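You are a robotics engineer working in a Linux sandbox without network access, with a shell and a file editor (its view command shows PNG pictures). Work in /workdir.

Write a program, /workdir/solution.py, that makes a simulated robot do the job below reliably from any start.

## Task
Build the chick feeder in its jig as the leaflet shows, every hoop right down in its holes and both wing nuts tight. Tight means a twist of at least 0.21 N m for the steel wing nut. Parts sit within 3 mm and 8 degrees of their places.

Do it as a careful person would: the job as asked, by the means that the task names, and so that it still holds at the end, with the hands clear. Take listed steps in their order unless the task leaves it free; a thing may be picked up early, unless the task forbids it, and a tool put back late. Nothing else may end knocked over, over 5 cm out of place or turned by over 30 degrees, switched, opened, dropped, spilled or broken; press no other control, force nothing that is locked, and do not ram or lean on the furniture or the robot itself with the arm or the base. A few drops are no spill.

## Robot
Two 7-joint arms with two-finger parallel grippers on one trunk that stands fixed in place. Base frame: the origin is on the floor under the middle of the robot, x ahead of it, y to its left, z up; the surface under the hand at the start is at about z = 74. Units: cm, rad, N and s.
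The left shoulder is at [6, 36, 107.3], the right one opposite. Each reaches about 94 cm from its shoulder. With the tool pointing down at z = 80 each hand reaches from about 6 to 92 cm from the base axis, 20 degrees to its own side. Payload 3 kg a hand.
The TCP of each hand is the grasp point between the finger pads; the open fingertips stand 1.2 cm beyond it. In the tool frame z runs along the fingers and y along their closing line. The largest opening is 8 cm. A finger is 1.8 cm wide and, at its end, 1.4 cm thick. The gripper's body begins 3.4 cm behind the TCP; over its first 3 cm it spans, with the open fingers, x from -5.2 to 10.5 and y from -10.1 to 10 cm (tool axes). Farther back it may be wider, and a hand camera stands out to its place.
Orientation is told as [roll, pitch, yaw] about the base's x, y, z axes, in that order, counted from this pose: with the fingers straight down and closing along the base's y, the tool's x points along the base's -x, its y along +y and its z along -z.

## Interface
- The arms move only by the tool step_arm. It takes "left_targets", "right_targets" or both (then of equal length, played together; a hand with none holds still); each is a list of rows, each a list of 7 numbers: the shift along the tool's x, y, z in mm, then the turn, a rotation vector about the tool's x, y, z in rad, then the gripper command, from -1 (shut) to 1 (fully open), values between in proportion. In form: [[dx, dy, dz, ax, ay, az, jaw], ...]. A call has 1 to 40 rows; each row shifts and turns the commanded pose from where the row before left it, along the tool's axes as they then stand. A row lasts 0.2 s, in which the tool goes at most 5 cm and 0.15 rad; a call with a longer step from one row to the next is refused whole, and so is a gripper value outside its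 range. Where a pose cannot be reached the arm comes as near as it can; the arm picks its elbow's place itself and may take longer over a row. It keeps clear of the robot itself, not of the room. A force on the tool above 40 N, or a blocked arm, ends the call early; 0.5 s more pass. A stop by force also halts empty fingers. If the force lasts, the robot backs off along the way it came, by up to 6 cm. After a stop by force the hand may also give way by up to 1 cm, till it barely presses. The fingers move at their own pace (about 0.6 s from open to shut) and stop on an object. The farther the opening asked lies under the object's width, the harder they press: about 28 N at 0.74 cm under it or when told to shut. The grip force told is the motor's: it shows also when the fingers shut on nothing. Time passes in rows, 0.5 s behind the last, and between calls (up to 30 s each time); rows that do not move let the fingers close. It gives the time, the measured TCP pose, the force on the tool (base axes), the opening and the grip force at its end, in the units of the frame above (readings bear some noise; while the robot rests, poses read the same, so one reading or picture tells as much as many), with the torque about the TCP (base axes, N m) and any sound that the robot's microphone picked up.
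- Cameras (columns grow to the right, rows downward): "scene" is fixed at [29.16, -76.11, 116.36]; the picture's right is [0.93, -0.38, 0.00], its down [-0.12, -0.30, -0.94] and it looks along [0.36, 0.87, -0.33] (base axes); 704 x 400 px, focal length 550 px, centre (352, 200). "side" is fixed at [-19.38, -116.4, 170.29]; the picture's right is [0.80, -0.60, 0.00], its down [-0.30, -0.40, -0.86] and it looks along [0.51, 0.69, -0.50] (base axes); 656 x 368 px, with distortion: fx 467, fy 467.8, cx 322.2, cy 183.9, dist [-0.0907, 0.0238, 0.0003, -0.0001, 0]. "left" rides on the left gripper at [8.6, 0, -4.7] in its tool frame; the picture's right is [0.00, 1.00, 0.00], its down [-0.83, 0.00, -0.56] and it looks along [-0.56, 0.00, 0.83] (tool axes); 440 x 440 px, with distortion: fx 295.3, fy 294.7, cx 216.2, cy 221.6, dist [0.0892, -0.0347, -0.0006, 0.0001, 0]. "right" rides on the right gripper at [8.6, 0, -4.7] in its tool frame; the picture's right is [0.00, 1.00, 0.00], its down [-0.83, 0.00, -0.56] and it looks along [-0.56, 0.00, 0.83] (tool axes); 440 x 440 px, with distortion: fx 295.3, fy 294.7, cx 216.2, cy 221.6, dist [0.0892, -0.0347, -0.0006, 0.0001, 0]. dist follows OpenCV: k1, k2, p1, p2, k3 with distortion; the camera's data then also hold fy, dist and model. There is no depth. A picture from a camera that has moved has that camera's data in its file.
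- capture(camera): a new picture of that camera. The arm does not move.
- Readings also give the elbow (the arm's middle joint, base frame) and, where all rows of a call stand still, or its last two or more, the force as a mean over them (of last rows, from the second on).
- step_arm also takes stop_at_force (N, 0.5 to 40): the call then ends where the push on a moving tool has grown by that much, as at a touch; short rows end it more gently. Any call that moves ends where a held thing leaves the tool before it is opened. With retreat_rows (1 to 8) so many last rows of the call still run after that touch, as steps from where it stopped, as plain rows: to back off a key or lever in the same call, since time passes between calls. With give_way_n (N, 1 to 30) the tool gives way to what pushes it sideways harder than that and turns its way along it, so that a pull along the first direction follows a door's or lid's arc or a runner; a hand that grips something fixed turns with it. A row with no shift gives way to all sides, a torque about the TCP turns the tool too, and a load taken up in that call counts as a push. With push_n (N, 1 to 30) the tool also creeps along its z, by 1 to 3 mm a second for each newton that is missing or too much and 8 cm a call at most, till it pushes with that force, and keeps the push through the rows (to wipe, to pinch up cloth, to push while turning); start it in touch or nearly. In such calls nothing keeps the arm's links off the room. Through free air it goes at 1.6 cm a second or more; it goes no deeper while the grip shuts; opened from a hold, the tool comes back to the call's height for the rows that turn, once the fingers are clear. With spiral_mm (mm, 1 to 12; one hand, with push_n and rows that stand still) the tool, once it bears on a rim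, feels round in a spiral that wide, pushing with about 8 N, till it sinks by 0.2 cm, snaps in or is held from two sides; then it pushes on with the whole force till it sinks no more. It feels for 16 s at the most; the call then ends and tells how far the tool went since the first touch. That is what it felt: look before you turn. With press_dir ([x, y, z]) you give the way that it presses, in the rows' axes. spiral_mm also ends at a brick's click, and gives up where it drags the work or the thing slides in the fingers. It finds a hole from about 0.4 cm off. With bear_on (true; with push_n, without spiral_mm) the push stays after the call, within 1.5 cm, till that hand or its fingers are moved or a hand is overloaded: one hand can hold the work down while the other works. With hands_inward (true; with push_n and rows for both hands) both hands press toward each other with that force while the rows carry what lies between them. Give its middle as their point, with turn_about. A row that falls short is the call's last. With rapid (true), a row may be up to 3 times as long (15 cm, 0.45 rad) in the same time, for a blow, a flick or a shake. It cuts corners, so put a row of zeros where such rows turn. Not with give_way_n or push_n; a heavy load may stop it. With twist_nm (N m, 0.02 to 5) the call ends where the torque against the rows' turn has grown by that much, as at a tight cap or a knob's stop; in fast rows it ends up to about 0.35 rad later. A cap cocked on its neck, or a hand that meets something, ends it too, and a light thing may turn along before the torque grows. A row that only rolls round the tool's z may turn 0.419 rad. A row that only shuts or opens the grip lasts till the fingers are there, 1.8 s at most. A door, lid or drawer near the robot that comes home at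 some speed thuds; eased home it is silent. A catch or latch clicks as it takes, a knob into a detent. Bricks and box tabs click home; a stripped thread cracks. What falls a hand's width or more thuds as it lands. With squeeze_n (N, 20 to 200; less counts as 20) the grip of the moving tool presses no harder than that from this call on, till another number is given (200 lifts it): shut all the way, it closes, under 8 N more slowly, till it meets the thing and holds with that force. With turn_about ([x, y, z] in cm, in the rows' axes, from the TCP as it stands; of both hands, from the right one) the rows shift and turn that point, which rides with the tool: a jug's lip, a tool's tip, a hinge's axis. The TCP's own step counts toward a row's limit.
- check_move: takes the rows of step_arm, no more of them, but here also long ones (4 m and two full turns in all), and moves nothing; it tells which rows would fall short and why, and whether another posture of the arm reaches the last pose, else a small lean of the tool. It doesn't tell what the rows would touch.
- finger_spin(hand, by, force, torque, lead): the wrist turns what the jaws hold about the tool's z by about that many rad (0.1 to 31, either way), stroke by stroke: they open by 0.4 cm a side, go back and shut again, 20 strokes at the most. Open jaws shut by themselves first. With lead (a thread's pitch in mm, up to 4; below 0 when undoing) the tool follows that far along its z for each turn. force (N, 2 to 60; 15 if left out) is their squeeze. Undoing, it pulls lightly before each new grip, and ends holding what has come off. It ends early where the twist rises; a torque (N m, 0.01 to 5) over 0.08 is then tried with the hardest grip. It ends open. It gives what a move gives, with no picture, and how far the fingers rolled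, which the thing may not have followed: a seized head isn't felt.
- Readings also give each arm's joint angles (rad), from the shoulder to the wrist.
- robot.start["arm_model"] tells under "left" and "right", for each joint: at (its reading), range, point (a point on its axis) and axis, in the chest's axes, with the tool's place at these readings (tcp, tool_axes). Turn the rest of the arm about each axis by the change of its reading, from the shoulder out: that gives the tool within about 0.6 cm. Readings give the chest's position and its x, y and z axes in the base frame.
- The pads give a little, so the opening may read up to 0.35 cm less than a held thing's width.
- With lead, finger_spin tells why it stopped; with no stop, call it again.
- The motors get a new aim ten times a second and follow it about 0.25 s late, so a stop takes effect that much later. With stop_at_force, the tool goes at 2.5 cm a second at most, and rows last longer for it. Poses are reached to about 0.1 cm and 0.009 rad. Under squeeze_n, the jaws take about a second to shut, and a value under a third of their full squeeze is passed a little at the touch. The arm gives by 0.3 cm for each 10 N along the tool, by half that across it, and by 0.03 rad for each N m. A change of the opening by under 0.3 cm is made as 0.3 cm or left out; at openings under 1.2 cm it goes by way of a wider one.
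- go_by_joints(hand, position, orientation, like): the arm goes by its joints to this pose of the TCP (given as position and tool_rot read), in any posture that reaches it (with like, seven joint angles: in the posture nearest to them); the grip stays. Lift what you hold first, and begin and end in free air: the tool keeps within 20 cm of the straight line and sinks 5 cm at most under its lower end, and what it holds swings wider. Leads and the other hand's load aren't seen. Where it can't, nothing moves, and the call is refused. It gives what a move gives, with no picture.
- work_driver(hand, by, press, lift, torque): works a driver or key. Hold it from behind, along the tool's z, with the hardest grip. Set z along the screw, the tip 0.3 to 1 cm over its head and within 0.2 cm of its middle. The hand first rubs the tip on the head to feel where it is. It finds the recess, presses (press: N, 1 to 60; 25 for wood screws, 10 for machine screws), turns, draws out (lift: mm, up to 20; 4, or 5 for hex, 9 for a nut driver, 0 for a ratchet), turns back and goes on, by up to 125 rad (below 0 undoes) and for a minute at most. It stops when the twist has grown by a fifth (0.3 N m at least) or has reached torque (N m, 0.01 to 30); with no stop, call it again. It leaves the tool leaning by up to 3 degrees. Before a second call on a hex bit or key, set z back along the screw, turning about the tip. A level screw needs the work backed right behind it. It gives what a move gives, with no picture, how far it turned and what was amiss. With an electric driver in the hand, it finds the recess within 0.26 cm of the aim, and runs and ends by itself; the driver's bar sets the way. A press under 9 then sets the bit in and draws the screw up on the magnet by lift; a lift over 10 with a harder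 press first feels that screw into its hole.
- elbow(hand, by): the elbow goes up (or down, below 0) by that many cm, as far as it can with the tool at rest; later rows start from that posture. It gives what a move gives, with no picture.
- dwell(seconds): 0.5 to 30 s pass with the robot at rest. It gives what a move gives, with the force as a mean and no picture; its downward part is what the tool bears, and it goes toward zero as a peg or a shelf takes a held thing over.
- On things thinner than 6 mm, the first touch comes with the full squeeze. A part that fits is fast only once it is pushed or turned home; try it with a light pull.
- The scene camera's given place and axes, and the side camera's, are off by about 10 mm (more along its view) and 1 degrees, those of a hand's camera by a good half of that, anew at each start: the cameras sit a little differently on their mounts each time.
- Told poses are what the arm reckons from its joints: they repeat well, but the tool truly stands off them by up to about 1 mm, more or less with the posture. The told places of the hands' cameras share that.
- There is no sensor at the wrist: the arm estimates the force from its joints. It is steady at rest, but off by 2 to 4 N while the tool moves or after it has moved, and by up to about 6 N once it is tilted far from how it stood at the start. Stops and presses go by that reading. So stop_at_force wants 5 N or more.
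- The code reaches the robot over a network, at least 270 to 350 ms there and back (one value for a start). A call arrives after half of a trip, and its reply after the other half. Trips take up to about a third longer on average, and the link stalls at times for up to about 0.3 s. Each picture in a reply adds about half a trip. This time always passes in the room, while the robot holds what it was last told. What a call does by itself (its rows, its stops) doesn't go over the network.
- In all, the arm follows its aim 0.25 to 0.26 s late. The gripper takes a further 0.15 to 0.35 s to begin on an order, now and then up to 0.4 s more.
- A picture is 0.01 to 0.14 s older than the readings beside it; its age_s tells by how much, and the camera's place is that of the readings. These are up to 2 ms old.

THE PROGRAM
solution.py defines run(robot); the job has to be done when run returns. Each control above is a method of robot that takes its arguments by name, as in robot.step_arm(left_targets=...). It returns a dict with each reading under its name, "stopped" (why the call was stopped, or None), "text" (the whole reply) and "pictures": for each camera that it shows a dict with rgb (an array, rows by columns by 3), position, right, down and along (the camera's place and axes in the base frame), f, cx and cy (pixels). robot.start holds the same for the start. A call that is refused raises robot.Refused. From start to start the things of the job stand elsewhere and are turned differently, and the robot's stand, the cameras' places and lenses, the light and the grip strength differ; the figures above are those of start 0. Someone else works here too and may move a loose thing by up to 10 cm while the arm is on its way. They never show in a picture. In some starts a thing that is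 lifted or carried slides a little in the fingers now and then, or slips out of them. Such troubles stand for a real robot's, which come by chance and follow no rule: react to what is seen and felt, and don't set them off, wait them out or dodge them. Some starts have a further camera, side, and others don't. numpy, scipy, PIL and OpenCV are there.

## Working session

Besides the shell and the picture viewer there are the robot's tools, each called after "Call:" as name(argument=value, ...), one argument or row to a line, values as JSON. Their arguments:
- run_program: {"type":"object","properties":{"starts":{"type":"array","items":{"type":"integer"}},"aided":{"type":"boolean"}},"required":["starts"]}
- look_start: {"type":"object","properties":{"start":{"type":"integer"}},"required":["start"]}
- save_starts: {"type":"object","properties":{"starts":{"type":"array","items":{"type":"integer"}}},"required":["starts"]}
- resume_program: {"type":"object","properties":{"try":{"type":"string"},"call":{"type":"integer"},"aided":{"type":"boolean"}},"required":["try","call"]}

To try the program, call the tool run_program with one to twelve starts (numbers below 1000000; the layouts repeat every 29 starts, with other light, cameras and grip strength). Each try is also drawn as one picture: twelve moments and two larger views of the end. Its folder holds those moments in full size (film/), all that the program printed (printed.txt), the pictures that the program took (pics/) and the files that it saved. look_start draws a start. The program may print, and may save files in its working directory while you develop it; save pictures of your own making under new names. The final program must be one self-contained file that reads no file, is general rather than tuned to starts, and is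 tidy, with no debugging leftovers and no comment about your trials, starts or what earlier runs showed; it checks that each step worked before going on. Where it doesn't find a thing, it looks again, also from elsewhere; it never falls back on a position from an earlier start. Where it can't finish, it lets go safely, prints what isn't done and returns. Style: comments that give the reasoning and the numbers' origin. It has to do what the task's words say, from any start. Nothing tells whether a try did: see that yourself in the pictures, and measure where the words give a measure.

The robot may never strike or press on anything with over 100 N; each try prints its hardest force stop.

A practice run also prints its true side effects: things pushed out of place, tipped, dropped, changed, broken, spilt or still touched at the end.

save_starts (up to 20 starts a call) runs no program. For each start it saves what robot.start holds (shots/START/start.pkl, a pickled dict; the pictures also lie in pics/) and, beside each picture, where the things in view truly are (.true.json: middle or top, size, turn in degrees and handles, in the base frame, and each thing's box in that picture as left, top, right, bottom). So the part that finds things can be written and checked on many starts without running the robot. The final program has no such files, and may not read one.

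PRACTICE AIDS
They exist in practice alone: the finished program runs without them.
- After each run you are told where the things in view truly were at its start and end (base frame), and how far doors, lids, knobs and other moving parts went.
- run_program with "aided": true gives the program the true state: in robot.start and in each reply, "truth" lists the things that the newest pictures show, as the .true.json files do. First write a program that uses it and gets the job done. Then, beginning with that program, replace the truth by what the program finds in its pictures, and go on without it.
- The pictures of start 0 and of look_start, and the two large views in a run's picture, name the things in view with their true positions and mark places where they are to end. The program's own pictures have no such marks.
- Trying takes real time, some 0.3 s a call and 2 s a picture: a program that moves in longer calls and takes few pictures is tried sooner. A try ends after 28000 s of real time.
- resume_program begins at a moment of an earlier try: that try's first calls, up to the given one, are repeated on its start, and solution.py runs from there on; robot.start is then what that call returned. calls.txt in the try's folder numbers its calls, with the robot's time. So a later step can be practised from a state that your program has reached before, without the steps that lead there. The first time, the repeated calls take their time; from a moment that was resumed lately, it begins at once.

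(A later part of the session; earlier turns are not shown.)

```bash
cd /workdir && cat src/55_search.py src/90_run.py
```

```text
# ------------------------------------------------------ searching for things

CELL = 0.4                               # of the search grid
WORK_AREA = (30, 96), (-60, 52)          # what the arms reach of the bench


def sheet(half_x, half_y, z, step=1.0):
    return patch(Pose([0, 0, z]), half_x, half_y, step).reshape(-1, 3)


def fence(half_x, half_y, z, step=1.0):
    """Points along a rectangle's sides."""
    corners = np.array([[-1, -1, 1], [1, -1, 1], [1, 1, 1], [-1, 1, 1], [-1, -1, 1]]) * [half_x, half_y, z]
    return np.vstack([edge(a, b, spacing=step).points for a, b in zip(corners, corners[1:])])


def up_the_leaflet(xs, heights):
    return np.array([[x, z * np.tan(np.radians(LEAFLET_LEAN)), z] for x in xs for z in heights])


# For each kind: its material, points that should show it, points that should not, and the yaws to try.
LOOKS = {
    "leaflet": ("paper", up_the_leaflet(np.linspace(-20.3, 20.3, 15), (0.8, 3)),
                np.vstack([up_the_leaflet(np.linspace(-20, 20, 15), [-0.8]),
                           up_the_leaflet((-22.5, -21.8, 21.8, 22.5), (0, 0.8, 3))]), np.arange(-130, -49, 2)),
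    "rack": ("pine", sheet(12.6, 4.2, 1.8, 1.4), fence(13.8, 5.6, 1.8), np.arange(0, 180, 3)),
    "block": ("pine", sheet(3.3, 3.3, 2, 1.1), fence(4.9, 4.4, 2), np.arange(0, 180, 6)),
    "bar": ("red", sheet(11.6, 0.4, 1.2, 0.4)[::2], fence(13, 1.9, 1.2), np.arange(0, 180, 2)),
    "bracket": ("steel", np.vstack([sheet(2.4, 1.6, 0.2, 0.8) - 1.2 * X,
                                    [[UPRIGHT, y, z] for y in (-1.4, -0.5, 0.5, 1.4) for z in (2, 5, 8, 10.5)]]),
                np.vstack([[[2.5, y, 0.2] for y in np.linspace(-2, 2, 7)],
                           [[x, y, 0.2] for x in np.linspace(-2, 2, 6) for y in (-2.6, 2.6)],
                           [[UPRIGHT, y, z] for y in (-2.7, 2.7) for z in (5, 8, 10.5)]]), np.arange(0, 360, 6)),
    "nut": ("steel", sheet(0.8, 0.4, 1, 0.4), fence(2.2, 1.8, 1, 0.8), np.arange(0, 180, 30)),
}


def covered(view, things, grow=3):
    """A mask of the pixels in which known things or the fingers show."""
    mask = np.zeros(view.bright.shape, np.uint8)
    for thing in things:
        solids = thing.part.boxes if thing.part.opaque else [(thing.part.cloud.min(0), thing.part.cloud.max(0))]
        for low, high in solids:
            points = thing.pose(np.vstack([cuboid(low, high, 1.5).points, box_corners(np.array([low]), np.array([high]))[0]]))
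            seen = view.cam.inv()(points)
            points = points[np.abs(seen[:, :2]).max(1) < 1.3 * seen[:, 2]]   # as far out as the lens's model holds
            if len(points) > 2:
                cv2.fillConvexPoly(mask, cv2.convexHull(np.round(view.project(points)).astype(np.int32)), 1)
    mask = cv2.dilate(mask, np.ones((2 * grow + 1,) * 2))
    return (mask > 0) | ~view.shows(np.indices(mask.shape)[::-1].transpose(1, 2, 0), 1)


def candidates(views, kind, known, height, area=WORK_AREA, count=4):
    """The best few (score, flat pose) at which the pictures' colours look like a thing of some kind."""
    material, inside, outside, yaws = LOOKS[kind]
    rim = int(np.abs(np.vstack([inside, outside])[:, :2]).max() * 1.1 / CELL) + 4
    xs, ys = (np.arange(low - rim * CELL, high + rim * CELL, CELL) for low, high in area)
    seen = [(~covered(view, known)).astype(np.float32) for view in views]
    images = [np.dstack([view.material(material) * clear, clear]) for view, clear in zip(views, seen)]
    maps = {}
    for z in set(np.r_[inside[:, 2], outside[:, 2]]):
        grid = np.stack(np.meshgrid(xs, ys, [height + z], indexing="ij"), -1)[:, :, 0]
        total = sum(view.sample(image, grid) for view, image in zip(views, images))
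        # What no picture shows counts as rather not of that material.
        maps[z] = (total[..., 0] - 0.4 * np.maximum(1 - total[..., 1], 0)) / np.maximum(total[..., 1], 1)
    best = np.full((len(xs) - 2 * rim, len(ys) - 2 * rim), -np.inf, np.float32)
    best_yaw = np.zeros_like(best)
    for yaw in yaws:
        score = np.zeros_like(best)
        for points, weight in ((inside, 0.5 / len(inside)), (outside, -0.5 / len(outside))):
            cells = np.round(points @ turn(Z, yaw).T / CELL).astype(int) + rim
            for (i, j, _), z in zip(cells, points[:, 2]):
                score += weight * maps[z][i:i + len(best), j:j + best.shape[1]]
        best_yaw[score > best] = yaw
        best = np.maximum(best, score)
    found = []
    for _ in range(count):
        i, j = np.unravel_index(best.argmax(), best.shape)
        found.append((float(best[i, j]), flat([xs[i + rim], ys[j + rim], height], best_yaw[i, j])))
        best[max(i - 5, 0):i + 6, max(j - 5, 0):j + 6] = -np.inf
    return found


def best_fit(views, outline, guesses, solids, blockers):
    """Of several rough poses (score, pose), the one that fits colours and edges best: (merit, pose)."""
    fits = []
    for score, guess in guesses:
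        pose, share = fit_outline(views, outline, sliding(guess), np.array([0.5, 0.5, 4]), (7, 4, 2),
                                  lambda pose: solids(pose) + blockers)
        fits.append((min(score, 0.8) + share - 1 if score > 0.2 else -1, pose))
    return max(fits, key=lambda fit: fit[0])


def identify(bench, views, kind, area=WORK_AREA):
    """Adds to the bench the thing of some kind that shows best beside the known ones; returns it or None."""
    known, blockers = bench.standing(), bench.blockers()
    part, guesses = PARTS[kind], candidates(views, kind, known, bench.height, area, 8 if kind == "nut" else 3)
    outline = part.outline
    if kind == "nut":
        # Too small for more than its place from afar.  Grey patches on the bench's far edge are less likely.
        score, pose = max(guesses, key=lambda guess: guess[0] - 0.3 * (norm(guess[1].p[:2]) > 88))
        return bench.add(kind, NUT_SPOT, pose) if score > 0.35 else None
    if kind == "leaflet":
        guesses = [(score, pose @ Pose([0, 0, 0], turn(X, -LEAFLET_LEAN))) for score, pose in guesses]
    elif kind == "bar":
        guesses = [(score, pose.shifted(BAR_HALF * Z)) for score, pose in guesses]
    elif kind == "block":                # nearly square, so its colours leave a quarter turn open
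        guesses += [(score, pose.turned(Z, 90, pose.p)) for score, pose in guesses]
    elif kind == "bracket":              # its upright may mirror the wood, so the colours leave open at which end it is
        guesses += [(score, pose.turned(Z, 180, pose(-1.22 * X))) for score, pose in guesses]
    merit, pose = best_fit(views, outline, guesses, part.solids, blockers)
    if merit < -0.1:
        return None
    thing = bench.add(kind, part, pose)
    if kind in STOCK:
        take_stock(bench, views, thing)
    return thing


def take_stock(bench, views, holder):
    """Adds the hoops that stand in a rack, or the partitions in a block."""
    kind, places = STOCK[holder.name]
    part = PARTS[kind]
    for place in places:
        blockers = bench.blockers()
        pose, share = fit_outline(views, part.outline, sliding(holder.pose @ place), np.array([0.1, 0.1, 0.5]), (4, 2),
                                  lambda pose: part.solids(pose) + blockers)
        if share > 0.45:
            bench.add(kind, part, pose).holder = holder


def overview(bench, hand, spots, distance=38):
    """Pictures of the bench around some spots (x, y, pitch), from high above all that stands on it."""
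    views = []
    for x, y, pitch in spots:
        pose = viewpoint(np.array([x, y, bench.height]), distance, 0, pitch)
        while hand.slack(pose) < 1.5 and abs(pose.p[0] - 50) > 2:
            pose = pose.shifted(2 * np.sign(50 - pose.p[0]) * X)
        hand.jaw = 8.0
        bench.travel(hand, pose)
        views.append(hand.look())
    return views


def close_looks(bench, hand, thing, target, count=2, nearest=15.0):
    """Pictures of a spot on a thing, from as near as there is room and from sides well apart."""
    cloud, blockers, options = bench.cloud(), bench.blockers([thing]), []
    for distance, yaw, pitch in itertools.product(nearest + np.array([0, 4, 8, 13]), range(-120, 121, 30), (-10, 5, 20, 35)):
        pose = viewpoint(target, distance, yaw, pitch)
        eye = pose(CAMERA_AT)
        if hand.slack(pose) > 1.5 and pose.p[2] > target[2] + 3:
            options.append((distance + abs(yaw) / 30 + abs(pitch - 5) / 10, pose, (eye - target) / distance))
    around = target + [[0, 0, 0.5], [1.2, 0, 0], [-1.2, 0, 0], [0, 1.2, 0], [0, -1.2, 0]]
    around = around[[all(box_gaps(pose.inv()([point]), low[None], high[None])[0] > 0.4 for pose, low, high in blockers)
                     for point in around]]
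    views, taken = [], []
    for _, pose, way in sorted(options, key=lambda option: option[0]):
        if (all(way @ other < np.cos(np.radians(32)) for other in taken) and not hidden(around, pose(CAMERA_AT), blockers).any()
                and bench.room([pose], 8, cloud) > 0.8):
            hand.jaw = 8.0
            bench.travel(hand, pose)
            views.append(hand.look())
            taken.append(way)
            if len(views) == count:
                break
    return views


def match_shape(views, pieces, material, rests, centre, reach, known, step=0.06):
    """Slides the silhouette of some convex pieces over close pictures, for each of some poses that they may rest in.

    Returns (share, pose), the best first; the share of the silhouette that shows the material runs from -1 to 1.
    """
    middle = np.vstack(pieces).mean(0)
    size = 1.5 * norm(np.vstack(pieces) - middle).max()
    level = Pose(at_height(centre, np.mean([rest(middle)[2] for rest in rests])))
    grid, n = patch(level, reach + size, reach + size, step), int(size / step)
    maps = [view.sample(np.where(covered(view, known, 1), -0.1, view.material(material)).astype(np.float32), grid)
            for view in views]
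    found = []
    for rest in rests:
        pose, total, area = rest.shifted(at_height(centre - rest(middle), 0)), 0, 0
        for view, seen in zip(views, maps):
            mask = np.zeros((2 * n + 1, 2 * n + 1), np.uint8)
            for piece in pieces:
                way = pose(piece) - view.cam.p
                cast = view.cam.p + way * ((level.p[2] - view.cam.p[2]) / way[:, 2:]) - level.p
                cv2.fillConvexPoly(mask, cv2.convexHull(np.int32(16 * (cast[:, 1::-1] / step + n))), 1, shift=4)
            total, area = total + cv2.matchTemplate(seen, mask.astype(np.float32), cv2.TM_CCORR), area + int(mask.sum())
        i, j = np.unravel_index(total.argmax(), total.shape)
        found.append((total[i, j], total[i, j] / area, pose.shifted(grid[i + n, j + n] - level.p)))
    return [match[1:] for match in sorted(found, key=lambda match: -match[0])]


def survey(bench, wanted):
    """Looks over the whole bench for things of some kinds; a second time, nearer, for any still missing."""
    missing, views = list(wanted), []
    for distance, spots in ((38, ((48, 8, 22), (48, 33, 22), (74, 30, 26), (74, 6, 28), (76, 4, 4))),
                            (30, ((42, 2, 22), (42, 24, 22), (50, 46, 22), (66, 46, 22), (62, 26, 34),
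                                  (80, 36, 22), (80, 18, 22), (78, 2, 26)))):
        for hand in bench.hands:
            views += overview(bench, hand, [(x, y * hand.sign, pitch) for x, y, pitch in spots], distance)
        # Large things first: what they hide is then left out of the search for the small ones.
        missing = [kind for kind in missing if identify(bench, views, kind) is None]
        if not missing:
            break
    return missing


def find_again(bench, thing):
    """Forgets where a thing was and looks for it: near there, else everywhere."""
    thing = thing.holder or thing
    bench.things = [t for t in bench.things if thing not in (t, t.holder)]
    x, y = thing.pose.p[:2]
    hand = bench.left if y > 0 else bench.right
    views = overview(bench, hand, [(min(x, 78), y - 7, 26), (min(x, 78), y + 7, 10)], 34)
    if not identify(bench, views, thing.name, ((x - 14, x + 14), (y - 14, y + 14))) and survey(bench, [thing.name]):
        raise Trouble(f"the {thing.name} is not to be found")


# ------------------------------------------------------------------- the job

def prepare(bench):
    """Calibrates both cameras and finds every part."""
    trough = None
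    for hand in bench.hands:
        hand.move(Pose(at_height(hand.aim.p, max(hand.aim.p[2], BENCH + 26)), hand.aim.R))
    for hand in (bench.right, bench.left):
        other = bench.other(hand)
        other.follow(other.swing(bench.parking(other)))
        calibrate(hand, trough or find_trough(hand))
        trough = hand.trough
    bench.height = (bench.left.trough.p[2] + bench.right.trough.p[2]) / 2 - RIM
    bench.trough = bench.add("trough", TROUGH, trough)
    bench.trough.seat = Pose([0, 0, 0])
    return survey(bench, ["leaflet", "rack", "block", "bar", "bracket", "bracket", "nut", "nut"])


PARTITION_SEATS = [either_way(flat([x, 0, FLOOR + PARTITION_HEIGHT], 90)) for x in (GUIDE, -GUIDE)]
HOOP_SEATS = [either_way(flat([x, 0, HOOP_DROP - HANDLING["hoop"].entry], 90)) for x in HOLES[::-2, 0]]
BRACKET_SEATS = [[flat([STUD, 0, END_PLATE], 0)], [flat([-STUD, 0, END_PLATE], 180)]]
NUT_SEATS = [either_way(flat([x, 0, STUD_TOP - HANDLING["nut"].entry], 90)) for x in (STUD, -STUD)]
BAR_SEATS = [either_way(flat([0, 0, END_PLATE + SLOT_BOTTOM + PIN_RADIUS], 0))]


def hoop_leans(bench):
    """Pairs of a hoop and how far its top stands from its place, along the trough."""
    leans = []
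    for hand in bench.hands:
        views = close_looks(bench, hand, bench.trough, hand.trough([5.6 * hand.sign, 0, 2]), 2, 19)
        for view in views:
            follow_trough(bench, hand, view, bench.blockers([bench.trough]))
        for hoop in bench.things:
            if hoop.name == "hoop" and hoop.seat is not None and hoop.seat.p[0] * hand.sign > 0:
                pose, _ = as_built(bench, hand, hoop, views)
                leans.append((hoop, hand.trough.inv()(pose.p)[0] - hoop.seat.p[0]))
    return leans


def tip_hoop(bench, hoop, lean):
    """Lays the fingertips on a leaning hoop and draws it just past upright, where the holes' other wall holds it.

    Shutting the jaws on it would jog the trough and fell the others.
    """
    # Its top stands 6.5 mm off when it has fallen over, and at most 1 mm on the far side once it is upright.
    start = np.sign(lean) * (0.65 if abs(lean) > 0.5 else abs(lean))
    touch = hoop.seat.p + [start - 0.3 * np.sign(hoop.seat.p[0]), 0, 0.15 + FINGERTIP]
    cloud = bench.cloud([hoop])
    hand, tool = min(((hand, hand.trough @ Pose(touch, down(yaw))) for hand in bench.hands for yaw in (0, 180)),
                     key=lambda way: effort(bench, *way, 0, cloud[cloud[:, 2] > hoop.top + 0.5]) + norm(way[0].aim.p - way[1].p) / 20)
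    hand.jaw = 0.0
    bench.travel(hand, tool.shifted(1.5 * Z))
    hand.move(tool.shifted(0.3 * Z), 0.4)
    hand.press(tool.shifted(-0.35 * Z), 5, 0.05)
    note(f"tip {hand.side} {hoop.seat.p[0]:.1f} {lean:.2f} touch {hand.pose.p - tool.p} {hand.force}")
    way = hand.trough.R[:, 0] * (-0.25 * np.sign(lean) - start)
    hand.follow([hand.aim] * 3 + hand.line(hand.aim.shifted(way), 0.16), push_n=6)
    note(f"    drawn {hand.pose.p - tool.p} {hand.force}")
    hand.move(hand.aim.shifted(1.5 * Z), 0.3)


def set_hoops_right(bench):
    """The work on the nuts jogs the trough, and the hoops fall over as far as their holes let them: 7.7 degrees."""
    for _ in range(6):
        crooked = [(hoop, lean) for hoop, lean in hoop_leans(bench) if abs(lean) > 0.42]
        if not crooked:
            return
        for hoop, lean in crooked:
            tip_hoop(bench, hoop, lean)
    print("some hoops still lean in their holes")
```

```bash
cd /workdir && cat src/60_handle.py
```

```text
# ------------------------------------------------- picking up and putting in

PAD = np.array([0, 0, 0.3])              # the middle of the pads, in the tool frame


def grip_at(point, yaw, pitch, cost=0.0, rest=Pose([0, 0, 0])):
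    """A pair (cost, hold): a part's pose in the tool frame with the pads on one of its points.

    The point and the hand's angles are given in a level frame, in which the part has the pose `rest`.
    """
    R = down(yaw, pitch)
    return cost + abs(pitch) / 8, Pose(point - R @ PAD, R).inv() @ rest


def grips(points, yaws, pitches):
    return [grip_at(np.array(point), yaw, pitch) for point, yaw, pitch in itertools.product(points, yaws, pitches)]


def pad_height(pitch):
    """How low the pads' middle may go over a level: their corners, 0.9 cm out and on, keep 1.5 mm off it."""
    return 0.15 + 0.9 * (np.cos(np.radians(pitch)) + abs(np.sin(np.radians(pitch))))


# Where to feel for a hole, around the place that the pictures give, in steps of the holes' play.
ALL_AROUND = [np.zeros(3)] * 2 + [0.09 * heading(60 * i) for i in range(6)] + [0.18 * heading(45 * i) for i in range(8)]
IN_LINE = [step * X + aside * Y for aside in (0, 0.08, -0.08) for step in (0, 0.11, -0.11, 0.22, -0.22, 0.33, -0.33)]


@dataclass
class Handling:
    grips: list
    opening: float                       # of the jaws as they come and go
    width: tuple                         # the least and most that the jaws read when shut on it
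    entry: float = 0.0                   # height over its seat at which it first meets the trough
    watched: bool = False                # seen edge-on by its own hand, so the other one has to look too
    lead: tuple = (0, 0, 2.0)            # from where it comes to the entry, in its own axes
    grounded: bool = False               # so low that the fingertips have to touch the bench
    level_view: bool = False             # seen from the side alone while held, so only its height can be measured


NUT_PITCH = -25                          # at the studs: the box on the hand's back then clears the bracket
HANDLING = {
    "partition": Handling(grips([[0, 0, -2.0]], (0, 180), (0, 8, -8, 16, -16)), 1.8, (0.04, 0.4), -FLOOR, True),
    # A hoop is taken at a bend: on its straight top it would swing between the pads.
    "hoop": Handling(grips([[x, 0, -0.55] for x in (-1.4, 1.4)], (0, 180), (0, 8, -8, 16, -16, 24, -24)),
                     1.4, (0.04, 0.55), 1.38, True),
    # The upright passes the trough's end wall by only 1 mm, so it comes down further out.
    "bracket": Handling(grips([[UPRIGHT, 0, SLOT_BOTTOM - 1.4]], (90, -90), [0])
                        + [grip_at(np.array([UPRIGHT, 0, SLOT_BOTTOM - 1]), yaw, pitch, 1.5) for yaw in (90, -90) for pitch in (10, -10, 20, -20)],
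                        4.0, (0.04, 0.45), STUD_TOP - END_PLATE, lead=(0.6, 0, 3.0)),
    # By its wing tips, which leaves its whole face in the camera's view.
    "nut": Handling(grips([[0, 0, 1.55]], (90, -90), [NUT_PITCH]), 4.2, (2.6, 3.3), 0.95, level_view=True),
    # Off its middle, toward the camera's side, the bar's near end stays in the picture.
    "bar": Handling([grip_at(np.array([k * x, 0, pad_height(pitch) + 0.05 - BAR_HALF]), yaw, pitch, x / 3)
                     for yaw, k in ((0, -1), (180, 1)) for x in (4.5, 6, 7.5, 9) for pitch in (0, 8, -8)],
                    3.0, (1.3, 1.95), BRACKET_HEIGHT - SLOT_BOTTOM + 0.65),
}


def effort(bench, hand, tool, opening, cloud):
    """How hard it is for a hand to come down to a pose; infinite if it cannot."""
    slack = min(hand.slack(tool), hand.slack(tool.shifted(7 * Z)))
    if slack < 0.7 or norm((tool(-14 * Z) - bench.parking(bench.other(hand)).p)[:2]) < 30:
        return np.inf
    room = bench.room([tool.shifted(rise * Z) for rise in (0, 2, 5)], opening, cloud)
    if room < -0.35:
        return np.inf
    # With its camera toward the robot a hand turns least; and its wrist should not lean out over other people's things.
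    return (want(slack, 4, 0.5) + want(room, 1, 3) + abs(wrap(hand.split(tool)[0])) / 150
            + want(max(46, abs(tool.p[1])), abs(tool(-25 * Z)[1]), 0.1))


def plan(bench, things, handling, targets, hands=None):
    """The easiest (cost, hand, thing, hold, index) that takes one of some things to one of some (cost, pose), or None."""
    cloud, starts, best = bench.cloud(), [], None
    for hand, thing, (cost, hold) in itertools.product(hands or bench.hands, things, handling.grips):
        tool = thing.pose @ hold.inv()
        cost += effort(bench, hand, tool, handling.opening, cloud) + norm(tool.p - SHOULDER[hand.side]) / 100
        if cost < np.inf:
            starts.append((cost, hand, thing, hold))
    for cost, hand, thing, hold in sorted(starts, key=lambda start: start[0]):
        cloud = bench.cloud([thing])
        for index, (extra, target) in enumerate(targets):
            if best is None or cost + extra < best[0]:
                total = cost + extra + effort(bench, hand, target @ hold.inv(), handling.opening, cloud)
                if total < (best[0] if best else np.inf):
                    best = total, hand, thing, hold, index
    return best


def leaning(hoop, degrees):
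    """A hoop's pose with the same tips, leaning by some angle."""
    return Pose(hoop(-HOOP_DROP * Z), turn(Z, hoop.yaw) @ turn(X, degrees)) @ Pose(HOOP_DROP * Z)


def refit(bench, thing, views):
    """A standing thing's pose in close pictures, near the one it is thought to have; or None."""
    blockers, guess = bench.blockers([thing]), thing.pose
    boxes = lambda pose: thing.part.solids(pose) + blockers
    if thing.name == "hoop":
        guess = max((leaning(guess, lean) for lean in np.arange(-14, 15, 2)),
                    key=lambda pose: support(views, HOOP.outline.placed(pose), blockers, 3)[0])
    # Hoops and partitions lean in their slots; a nut turns about its axis even when it lies.
    lean, spin = {"hoop": (2, 0.01), "partition": (2, 0.01), "nut": (0.01, 6)}.get(thing.name, (0.01, 0.01))
    place = lambda v: sliding(guess)(v).nudged(np.radians([0, 0, 0, v[3], 0, v[4]])).shifted(v[5] * Z)
    pose, _ = fit_outline(views, thing.part.outline, place, np.array([0.3, 0.3, 2, lean, spin, 0.03]), (9, 5, 3, 2), boxes)
    # The newest picture that shows enough of it tells whether it is still there.
    seen = [support([view], thing.part.outline.placed(pose), boxes(pose)) for view in views[::-1]]
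    share, count = next((found for found in seen if found[1] >= 15), seen[0])
    note(f"refit {thing.name} {share:.2f} {count} moved {np.round(pose.p - thing.pose.p, 2)} {angle_between(pose.R, thing.pose.R):.1f}")
    return pose if share > 0.5 and count >= 8 else None


def resight(bench, thing, views):
    pose = refit(bench, thing, views)
    if pose is None:
        raise Mishap(thing, "is not where it was")
    thing.pose = pose


def level_with(pose, like):
    """A pose's place and heading, but tilted like another."""
    return Pose(pose.p, turn(Z, wrap(pose.yaw - like.yaw)) @ like.R)


def take(bench, hand, thing, hold, handling):
    """Looks at a thing once more and shuts the jaws on it."""
    hand.jaw, views = handling.opening, []
    tool = thing.pose @ hold.inv()
    above = tool.shifted((thing.top + 3.5 - tool.p[2]) * Z)
    # A picture from the side gives what one along the jaws' plane cannot.
    cloud = bench.cloud()
    sides = [above.shifted(3 * Z + k * 6 * above.R[:, 1]) for k in (-1, 1)] + [above.shifted(5 * Z)]
    aside = max(sides, key=lambda pose: min(hand.slack(pose), bench.room([pose], hand.jaw, cloud), 1.5))
    for pose in (aside, above):
        bench.travel(hand, pose)
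        views.append(hand.look())
    resight(bench, thing, views)
    upright = leaning(thing.pose, 0) if thing.name == "hoop" else level_with(thing.pose, tool @ hold)
    tool = upright @ hold.inv()
    # The jaws come down where it is; if it leans, they then push it upright.
    around = tool.shifted(at_height((thing.pose @ hold.inv())(PAD) - tool(PAD), 0) * (thing.name == "hoop"))
    if (hand.move(around.shifted((above.p[2] - around.p[2]) * Z)) or hand.move(around.shifted(0.7 * Z), 0.5, stop_at_force=10)
            or hand.settle(tool.shifted(0.2 * handling.grounded * Z))):
        hand.move(above)
        raise Mishap(thing, "could not be reached without touching something")
    try:
        if norm(around.p - tool.p) < 0.4:
            resight(bench, thing, views + [hand.look()])
        else:
            thing.pose = upright
        if handling.grounded:
            hand.press(tool.shifted(-0.35 * Z), 5, 0.05)
            note(f"ground {hand.pose.p[2] - tool.p[2]:.2f} {hand.force}")
        hand.grip(0)
        note(f"grip {hand.opening}")
        if not handling.width[0] < hand.opening < handling.width[1]:
            raise Mishap(thing, "was not between the jaws")
    except Mishap:
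        hand.grip(handling.opening)
        hand.move(above)
        raise
    # The pads centre and square it; along them it stays where it stood.
    off = hand.pose.inv()(thing.pose(hold.inv()(PAD))) - PAD
    hand.held, hand.hold = thing, hold.shifted(off * [1, 0, 1])


def pick(bench, hand, thing, hold, handling):
    take(bench, hand, thing, hold, handling)
    hand.move(hand.aim.shifted(2 * Z), 0.4)


def let_go(bench, hand, opening):
    """Opens the jaws, at first only a little so that they do not fling the thing over, and leaves upward."""
    thing, hand.held = hand.held, None
    thing.pose = hand.pose @ hand.hold
    hand.grip(hand.opening + 0.5)
    hand.grip(opening)
    hand.move(hand.aim.shifted((thing.top + 3 - hand.aim.p[2]) * Z), 0.6)


def set_down(bench, hand, target, opening):
    """Puts the held thing on the bench."""
    tool = target.shifted((hand.trough.p[2] - RIM - bench.height + 0.15) * Z) @ hand.hold.inv()
    bench.travel(hand, tool.shifted(2.5 * Z))
    hand.move(tool.shifted(1.0 * Z))
    hand.press(tool, 6)                  # it lands early if it has slid down between the pads
    let_go(bench, hand, opening)


def watch_from(bench, hand, target):
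    """Brings the other hand to where it sees what this one holds from the side."""
    other, cloud = bench.other(hand), bench.cloud()
    poses = [viewpoint(target, distance, -other.sign * yaw, pitch) for distance in (24, 28)
             for yaw, pitch in ((52, -26), (40, -24), (62, -20), (45, -14))]
    blockers = bench.blockers([bench.trough])
    usable = [pose for pose in poses if other.slack(pose) > 2 and bench.room([pose], 8, cloud) > 1]
    if not usable:
        return None
    pose = min(usable, key=lambda pose: hidden(target + sheet(3, 2, 3), pose(CAMERA_AT), blockers).mean().round(1))
    if norm(pose.p - other.aim.p) > 4:
        other.jaw = 8.0
        bench.travel(other, pose, polite=False, within=12)   # the robot stops it short of the working arm
    return other


def follow_trough(bench, hand, view, blockers):
    """Corrects this arm's idea of the trough, and of all that is built into it."""
    trough = locate_trough([view], hand.trough, blockers)
    if trough is not None:
        note(f"trough {hand.side} {np.round(trough.p - hand.trough.p, 2)} {trough.yaw - hand.trough.yaw:.2f}")
        hand.trough = trough
    for thing in bench.things:
        if thing.seat is not None:
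            thing.pose = hand.trough @ thing.seat


def look_at_work(bench, hand, watcher):
    """Pictures from a hand over the trough and from the one that watches it, if any, in the first one's reckoning."""
    views = [hand.look()]
    around = bench.blockers([bench.trough]) + hand.solids()
    if hand.held:
        around += hand.held.part.solids(hand.pose @ hand.hold)
    if watcher:
        views.append(watcher.look())
        follow_trough(bench, watcher, views[1], around)
    follow_trough(bench, hand, views[0], around)
    if watcher:
        # Both see the same trough, which takes out the difference between the two arms' reckoning.
        views[1].cam = hand.trough @ watcher.trough.inv() @ views[1].cam
    return views


def measure_hold(bench, hand, views, level_view):
    """Finds from pictures how the held thing now sits in the jaws: it may have slid down, or swung about the pads."""
    part, blockers = hand.held.part, bench.blockers() + hand.solids()
    boxes = lambda pose: part.solids(pose) + blockers
    before = hand.pose @ hand.hold
    usual = np.array([support([view], part.outline.placed(before), boxes(before))[1] for view in views])
    spread = np.array([1e-3, 0.02, 0.2, 0.5, 1e-2, 1e-2] if level_view else [0.2, 0.02, 0.2, 0.5, 3, 0.3])

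    def slid(hold, x, y, drop, roll, pitch, yaw):
        R = Rotation.from_rotvec([roll, pitch, yaw], degrees=True).as_matrix()
        return hand.pose @ Pose(PAD + [x, y, 0] - R @ PAD, R) @ hold.shifted(-drop * hand.pose.R[2])

    def shown(pose, reach=1):
        # A pose gains nothing by hiding most of the thing from view.
        seen = np.array([support([view], part.outline.placed(pose), boxes(pose), reach) for view in views])
        return np.mean(seen[:, 0] * np.minimum(seen[:, 1] / (0.85 * usual + 1), 1))

    def fit(guess, reaches):
        hold = hand.pose.inv() @ guess
        pose, _ = fit_outline(views, part.outline, lambda v: slid(hold, *v), spread, reaches, boxes)
        # Of two that fit alike, the one that has moved less is the likelier.
        return shown(pose) - 0.05 * np.tanh(norm(pose(part.cloud) - before(part.cloud)).mean()), pose

    fits = [fit(before, (6, 4, 2, 1.5))]
    for widest in [0] if level_view else (9, 36):
        guesses = [slid(hand.hold, 0, 0, drop, 0, swing, 0)
                   for drop in np.arange(-0.6, 2.5, 0.3) for swing in range(-widest, widest + 1, 3)]
        fits += [fit(guess, (4, 3, 2, 1.5)) for guess in sorted(guesses, key=lambda pose: -shown(pose, 3))[:3 + widest // 15]]
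        share, pose = max(fits, key=lambda found: found[0])
        if share > 0.8:
            break
    change = before.inv() @ pose
    note(f"hold {hand.held.name} {share:.2f} {np.round(change.p, 2)} {np.round(Rotation.from_matrix(change.R).as_rotvec(degrees=True), 1)}")
    if share > 0.4:
        hand.hold = hand.pose.inv() @ pose


def feel_in(bench, hand, seat, handling, watcher):
    """Brings the held thing over its seat and lowers it; where it meets the rim, it tries again a little aside."""
    tool = lambda rise, aside=np.zeros(3): hand.trough @ seat.shifted(rise * Z + aside) @ hand.hold.inv()
    measure = lambda: measure_hold(bench, hand, look_at_work(bench, hand, watcher), handling.level_view)
    hover, lead = handling.entry + 0.4, seat.R @ handling.lead
    measure()
    # If it has shifted in the jaws, the hand makes up for that while it is still high.
    if bench.room([tool(0), tool(hover)], hand.opening + 0.5, bench.cloud()) < -0.6 or hand.slack(tool(0)) < 0:
        return False
    hand.follow(hand.line(tool(hover, lead), 1.0) + hand.line(tool(hover + 0.5, lead * [1, 1, 0]), 1.0, tool(hover, lead)))
    for aside in IN_LINE if handling.level_view else ALL_AROUND:
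        for _ in range(3):
            before = tool(hover)
            measure()
            hand.settle(tool(hover, aside))
            if norm(tool(hover).p - before.p) < 0.4:
                break
        stopped = hand.press(tool(handling.entry - 0.45, aside), 6)
        left = hand.pose.p[2] - tool(0).p[2]
        note(f"probe {aside} {bool(stopped)} {handling.entry - left:.2f} F {hand.force}")
        if left < handling.entry - 0.2:
            stopped = hand.press(tool(-0.25), 8, 0.15)
            left = hand.pose.p[2] - tool(0).p[2]
            note(f"home {bool(stopped)} {left:.2f} F {hand.force}")
            if left < 0.4:
                return True
        hand.move(hand.aim.shifted((tool(hover + 0.3).p[2] - hand.aim.p[2]) * Z), 0.4)
    return False


def leave_in(bench, hand, seat, handling):
    """Lets go of the held thing in its seat."""
    thing = hand.held
    if thing.name == "hoop":
        # In the middle of its holes a hoop falls over by 7.5 degrees; tipped against their wall, 1 mm off, it stands.
        hand.move(hand.aim.shifted(0.4 * Z), 0.3)
        hand.move(hand.trough @ seat.turned(Y, 1.5, seat(-HOOP_DROP * Z)).shifted(0.08 * X) @ hand.hold.inv(), 0.25)
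    let_go(bench, hand, min(handling.opening, 1.1) if thing.name == "hoop" else handling.opening)
    thing.holder, thing.seat, thing.pose = None, seat, hand.trough @ seat


def insert(bench, hand, seat, handling):
    """Puts the held thing into its seat on the trough, lets go and leaves upward."""
    thing = hand.held
    bench.travel(hand, hand.trough @ seat.shifted((handling.entry + 0.4) * Z + seat.R @ handling.lead) @ hand.hold.inv())
    watcher = watch_from(bench, hand, hand.trough(seat.p) - 1.5 * Z) if handling.watched else None
    if not feel_in(bench, hand, seat, handling, watcher):
        raise Trouble(f"the {thing.name} would not go into its place")
    leave_in(bench, hand, seat, handling)


def as_built(bench, hand, thing, views):
    """How a built-in thing sits, and the share of its outline that the pictures bear out."""
    seat, part, blockers = hand.trough @ thing.seat, thing.part, bench.blockers([thing]) + hand.solids()
    boxes = lambda pose: part.solids(pose) + blockers
    # A hoop may lean in its holes, a bracket turn about its stud, and the bar spin as it likes.
    guesses = {"hoop": [leaning(seat.shifted(0.7 * Z), angle).shifted(-0.7 * Z) for angle in range(-8, 9, 2)],
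               "bracket": [seat @ flat([0, 0, 0], angle) for angle in range(-8, 9, 2)],
               "bar": [seat @ Pose([0, 0, 0], turn(X, angle)) for angle in range(-45, 45, 5)]}.get(thing.name, [seat])
    guess = max(guesses, key=lambda pose: support(views, part.outline.placed(pose), boxes(pose), 2)[0])
    pose, share = fit_outline(views, part.outline, lambda v: guess.nudged(np.r_[v[:3], np.radians(v[3:])]),
                              np.array([0.1, 0.1, 0.15, 1.5, 1.5, 1.5]), (6, 4, 2, 1.5), boxes)
    note(f"inspect {thing.name} {share:.2f} {np.round(seat.inv()(pose.p), 2)} {np.round(Rotation.from_matrix(seat.R.T @ pose.R).as_rotvec(degrees=True), 1)} {[(t['centre'], t['yaw'], t['tilt']) for t in truths(hand, thing.name) if norm(t['centre'] - pose(part.cloud.min(0) / 2 + part.cloud.max(0) / 2)) < 1.4]}")
    return pose, share


def straighten(bench, thing, pose):
    """Takes hold of a built-in thing as it stands and sets it square in its seat."""
    handling, seat = HANDLING[thing.name], thing.seat
    thing.pose, thing.seat = pose, None
    choice = plan(bench, [thing], handling, [(0, bench.trough.pose @ seat)])
    note(f"straighten {thing.name} {choice and choice[0]}")
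    try:
        if choice:
            _, hand, _, hold, _ = choice
            take(bench, hand, thing, hold, handling)
            look_at_work(bench, hand, None)
            hand.follow(hand.line(hand.trough @ seat.shifted(0.03 * Z) @ hand.hold.inv(), 0.15, twist=2.0), stop_at_force=15)
            leave_in(bench, hand, seat, handling)
    except Mishap as mishap:
        print(mishap)                    # the next look tells what has become of it
    thing.pose, thing.seat = bench.trough.pose @ seat, seat


def make_sure(bench, hand, thing, look, least_share=0.5):
    """Checks a built-in thing in the pictures that look() takes, and sets it right as long as it needs that."""
    # A hoop's lean is seen to at the end, so it is judged at its tips.
    point, shift, angle = {"hoop": (-HOOP_DROP * Z, 0.3, 10), "bracket": (0 * Z, 0.3, 3),
                           "partition": (-2.4 * Z, 0.3, 6), "bar": (0 * Z, 0.4, 180)}[thing.name]
    for _ in range(3):
        pose, share = as_built(bench, hand, thing, look())
        seat = hand.trough @ thing.seat
        if share < least_share:
            thing.seat = None
            raise Mishap(thing, "is not in its place")
        if norm(pose(point) - seat(point)) < shift and angle_between(pose.R, seat.R) < angle:
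            break
        straighten(bench, thing, pose)


def either_way(pose):
    return [pose, pose.turned(Z, 180, pose.p)]


def loose(bench, kind, suits=lambda thing: True):
    """The things of a kind that are not built in yet, from left to right.  If none is known, one is looked for."""
    for _ in range(2):
        things = [t for t in bench.things if t.name == kind and t.seat is None and suits(t)]
        if things:
            return sorted(things, key=lambda t: -t.pose.p[1])
        survey(bench, [kind])
    raise Trouble(f"there is no {kind} left to be seen")


def persist(bench, step, tries=8):
    """Does a step; after a mishap it finds the thing anew and starts the step over."""
    for _ in range(tries):
        mark(bench, "step")
        try:
            return step()
        except Mishap as mishap:
            print(f"{mishap}: looking again")
            note(f"MISHAP {mishap}")
            find_again(bench, mishap.thing)
    raise Trouble(f"a step went wrong {tries} times")


def build_in(bench, kind, seats):
    """Puts a thing of some kind into one of some equally good seats."""
    # Hoops go from left to right on the bench as on the trough, so each arm works on its own side.
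    things, handling = loose(bench, kind)[:1 if kind == "hoop" else None], HANDLING[kind]
    choice = plan(bench, things, handling, [(0, bench.trough.pose @ seat) for seat in seats])
    if choice is None:
        raise Trouble(f"no hand can get at the {kind}")
    cost, hand, thing, hold, index = choice
    note(f"plan {kind} {hand.side} {cost:.1f} {np.round(thing.pose.p, 1)} pitch {angle_between((thing.pose @ hold.inv()).R, down(hand.split(thing.pose @ hold.inv())[0])):.0f} yaw {hand.split(thing.pose @ hold.inv())[0]:.0f}")
    pick(bench, hand, thing, hold, handling)
    insert(bench, hand, seats[index], handling)
    above = hand.aim

    def look():
        if norm(hand.aim.p - above.p) > 1:
            bench.travel(hand, above)
        return look_at_work(bench, hand, watch_from(bench, hand, thing.pose.p - 1.5 * Z) if handling.watched else None)

    make_sure(bench, hand, thing, look)
```

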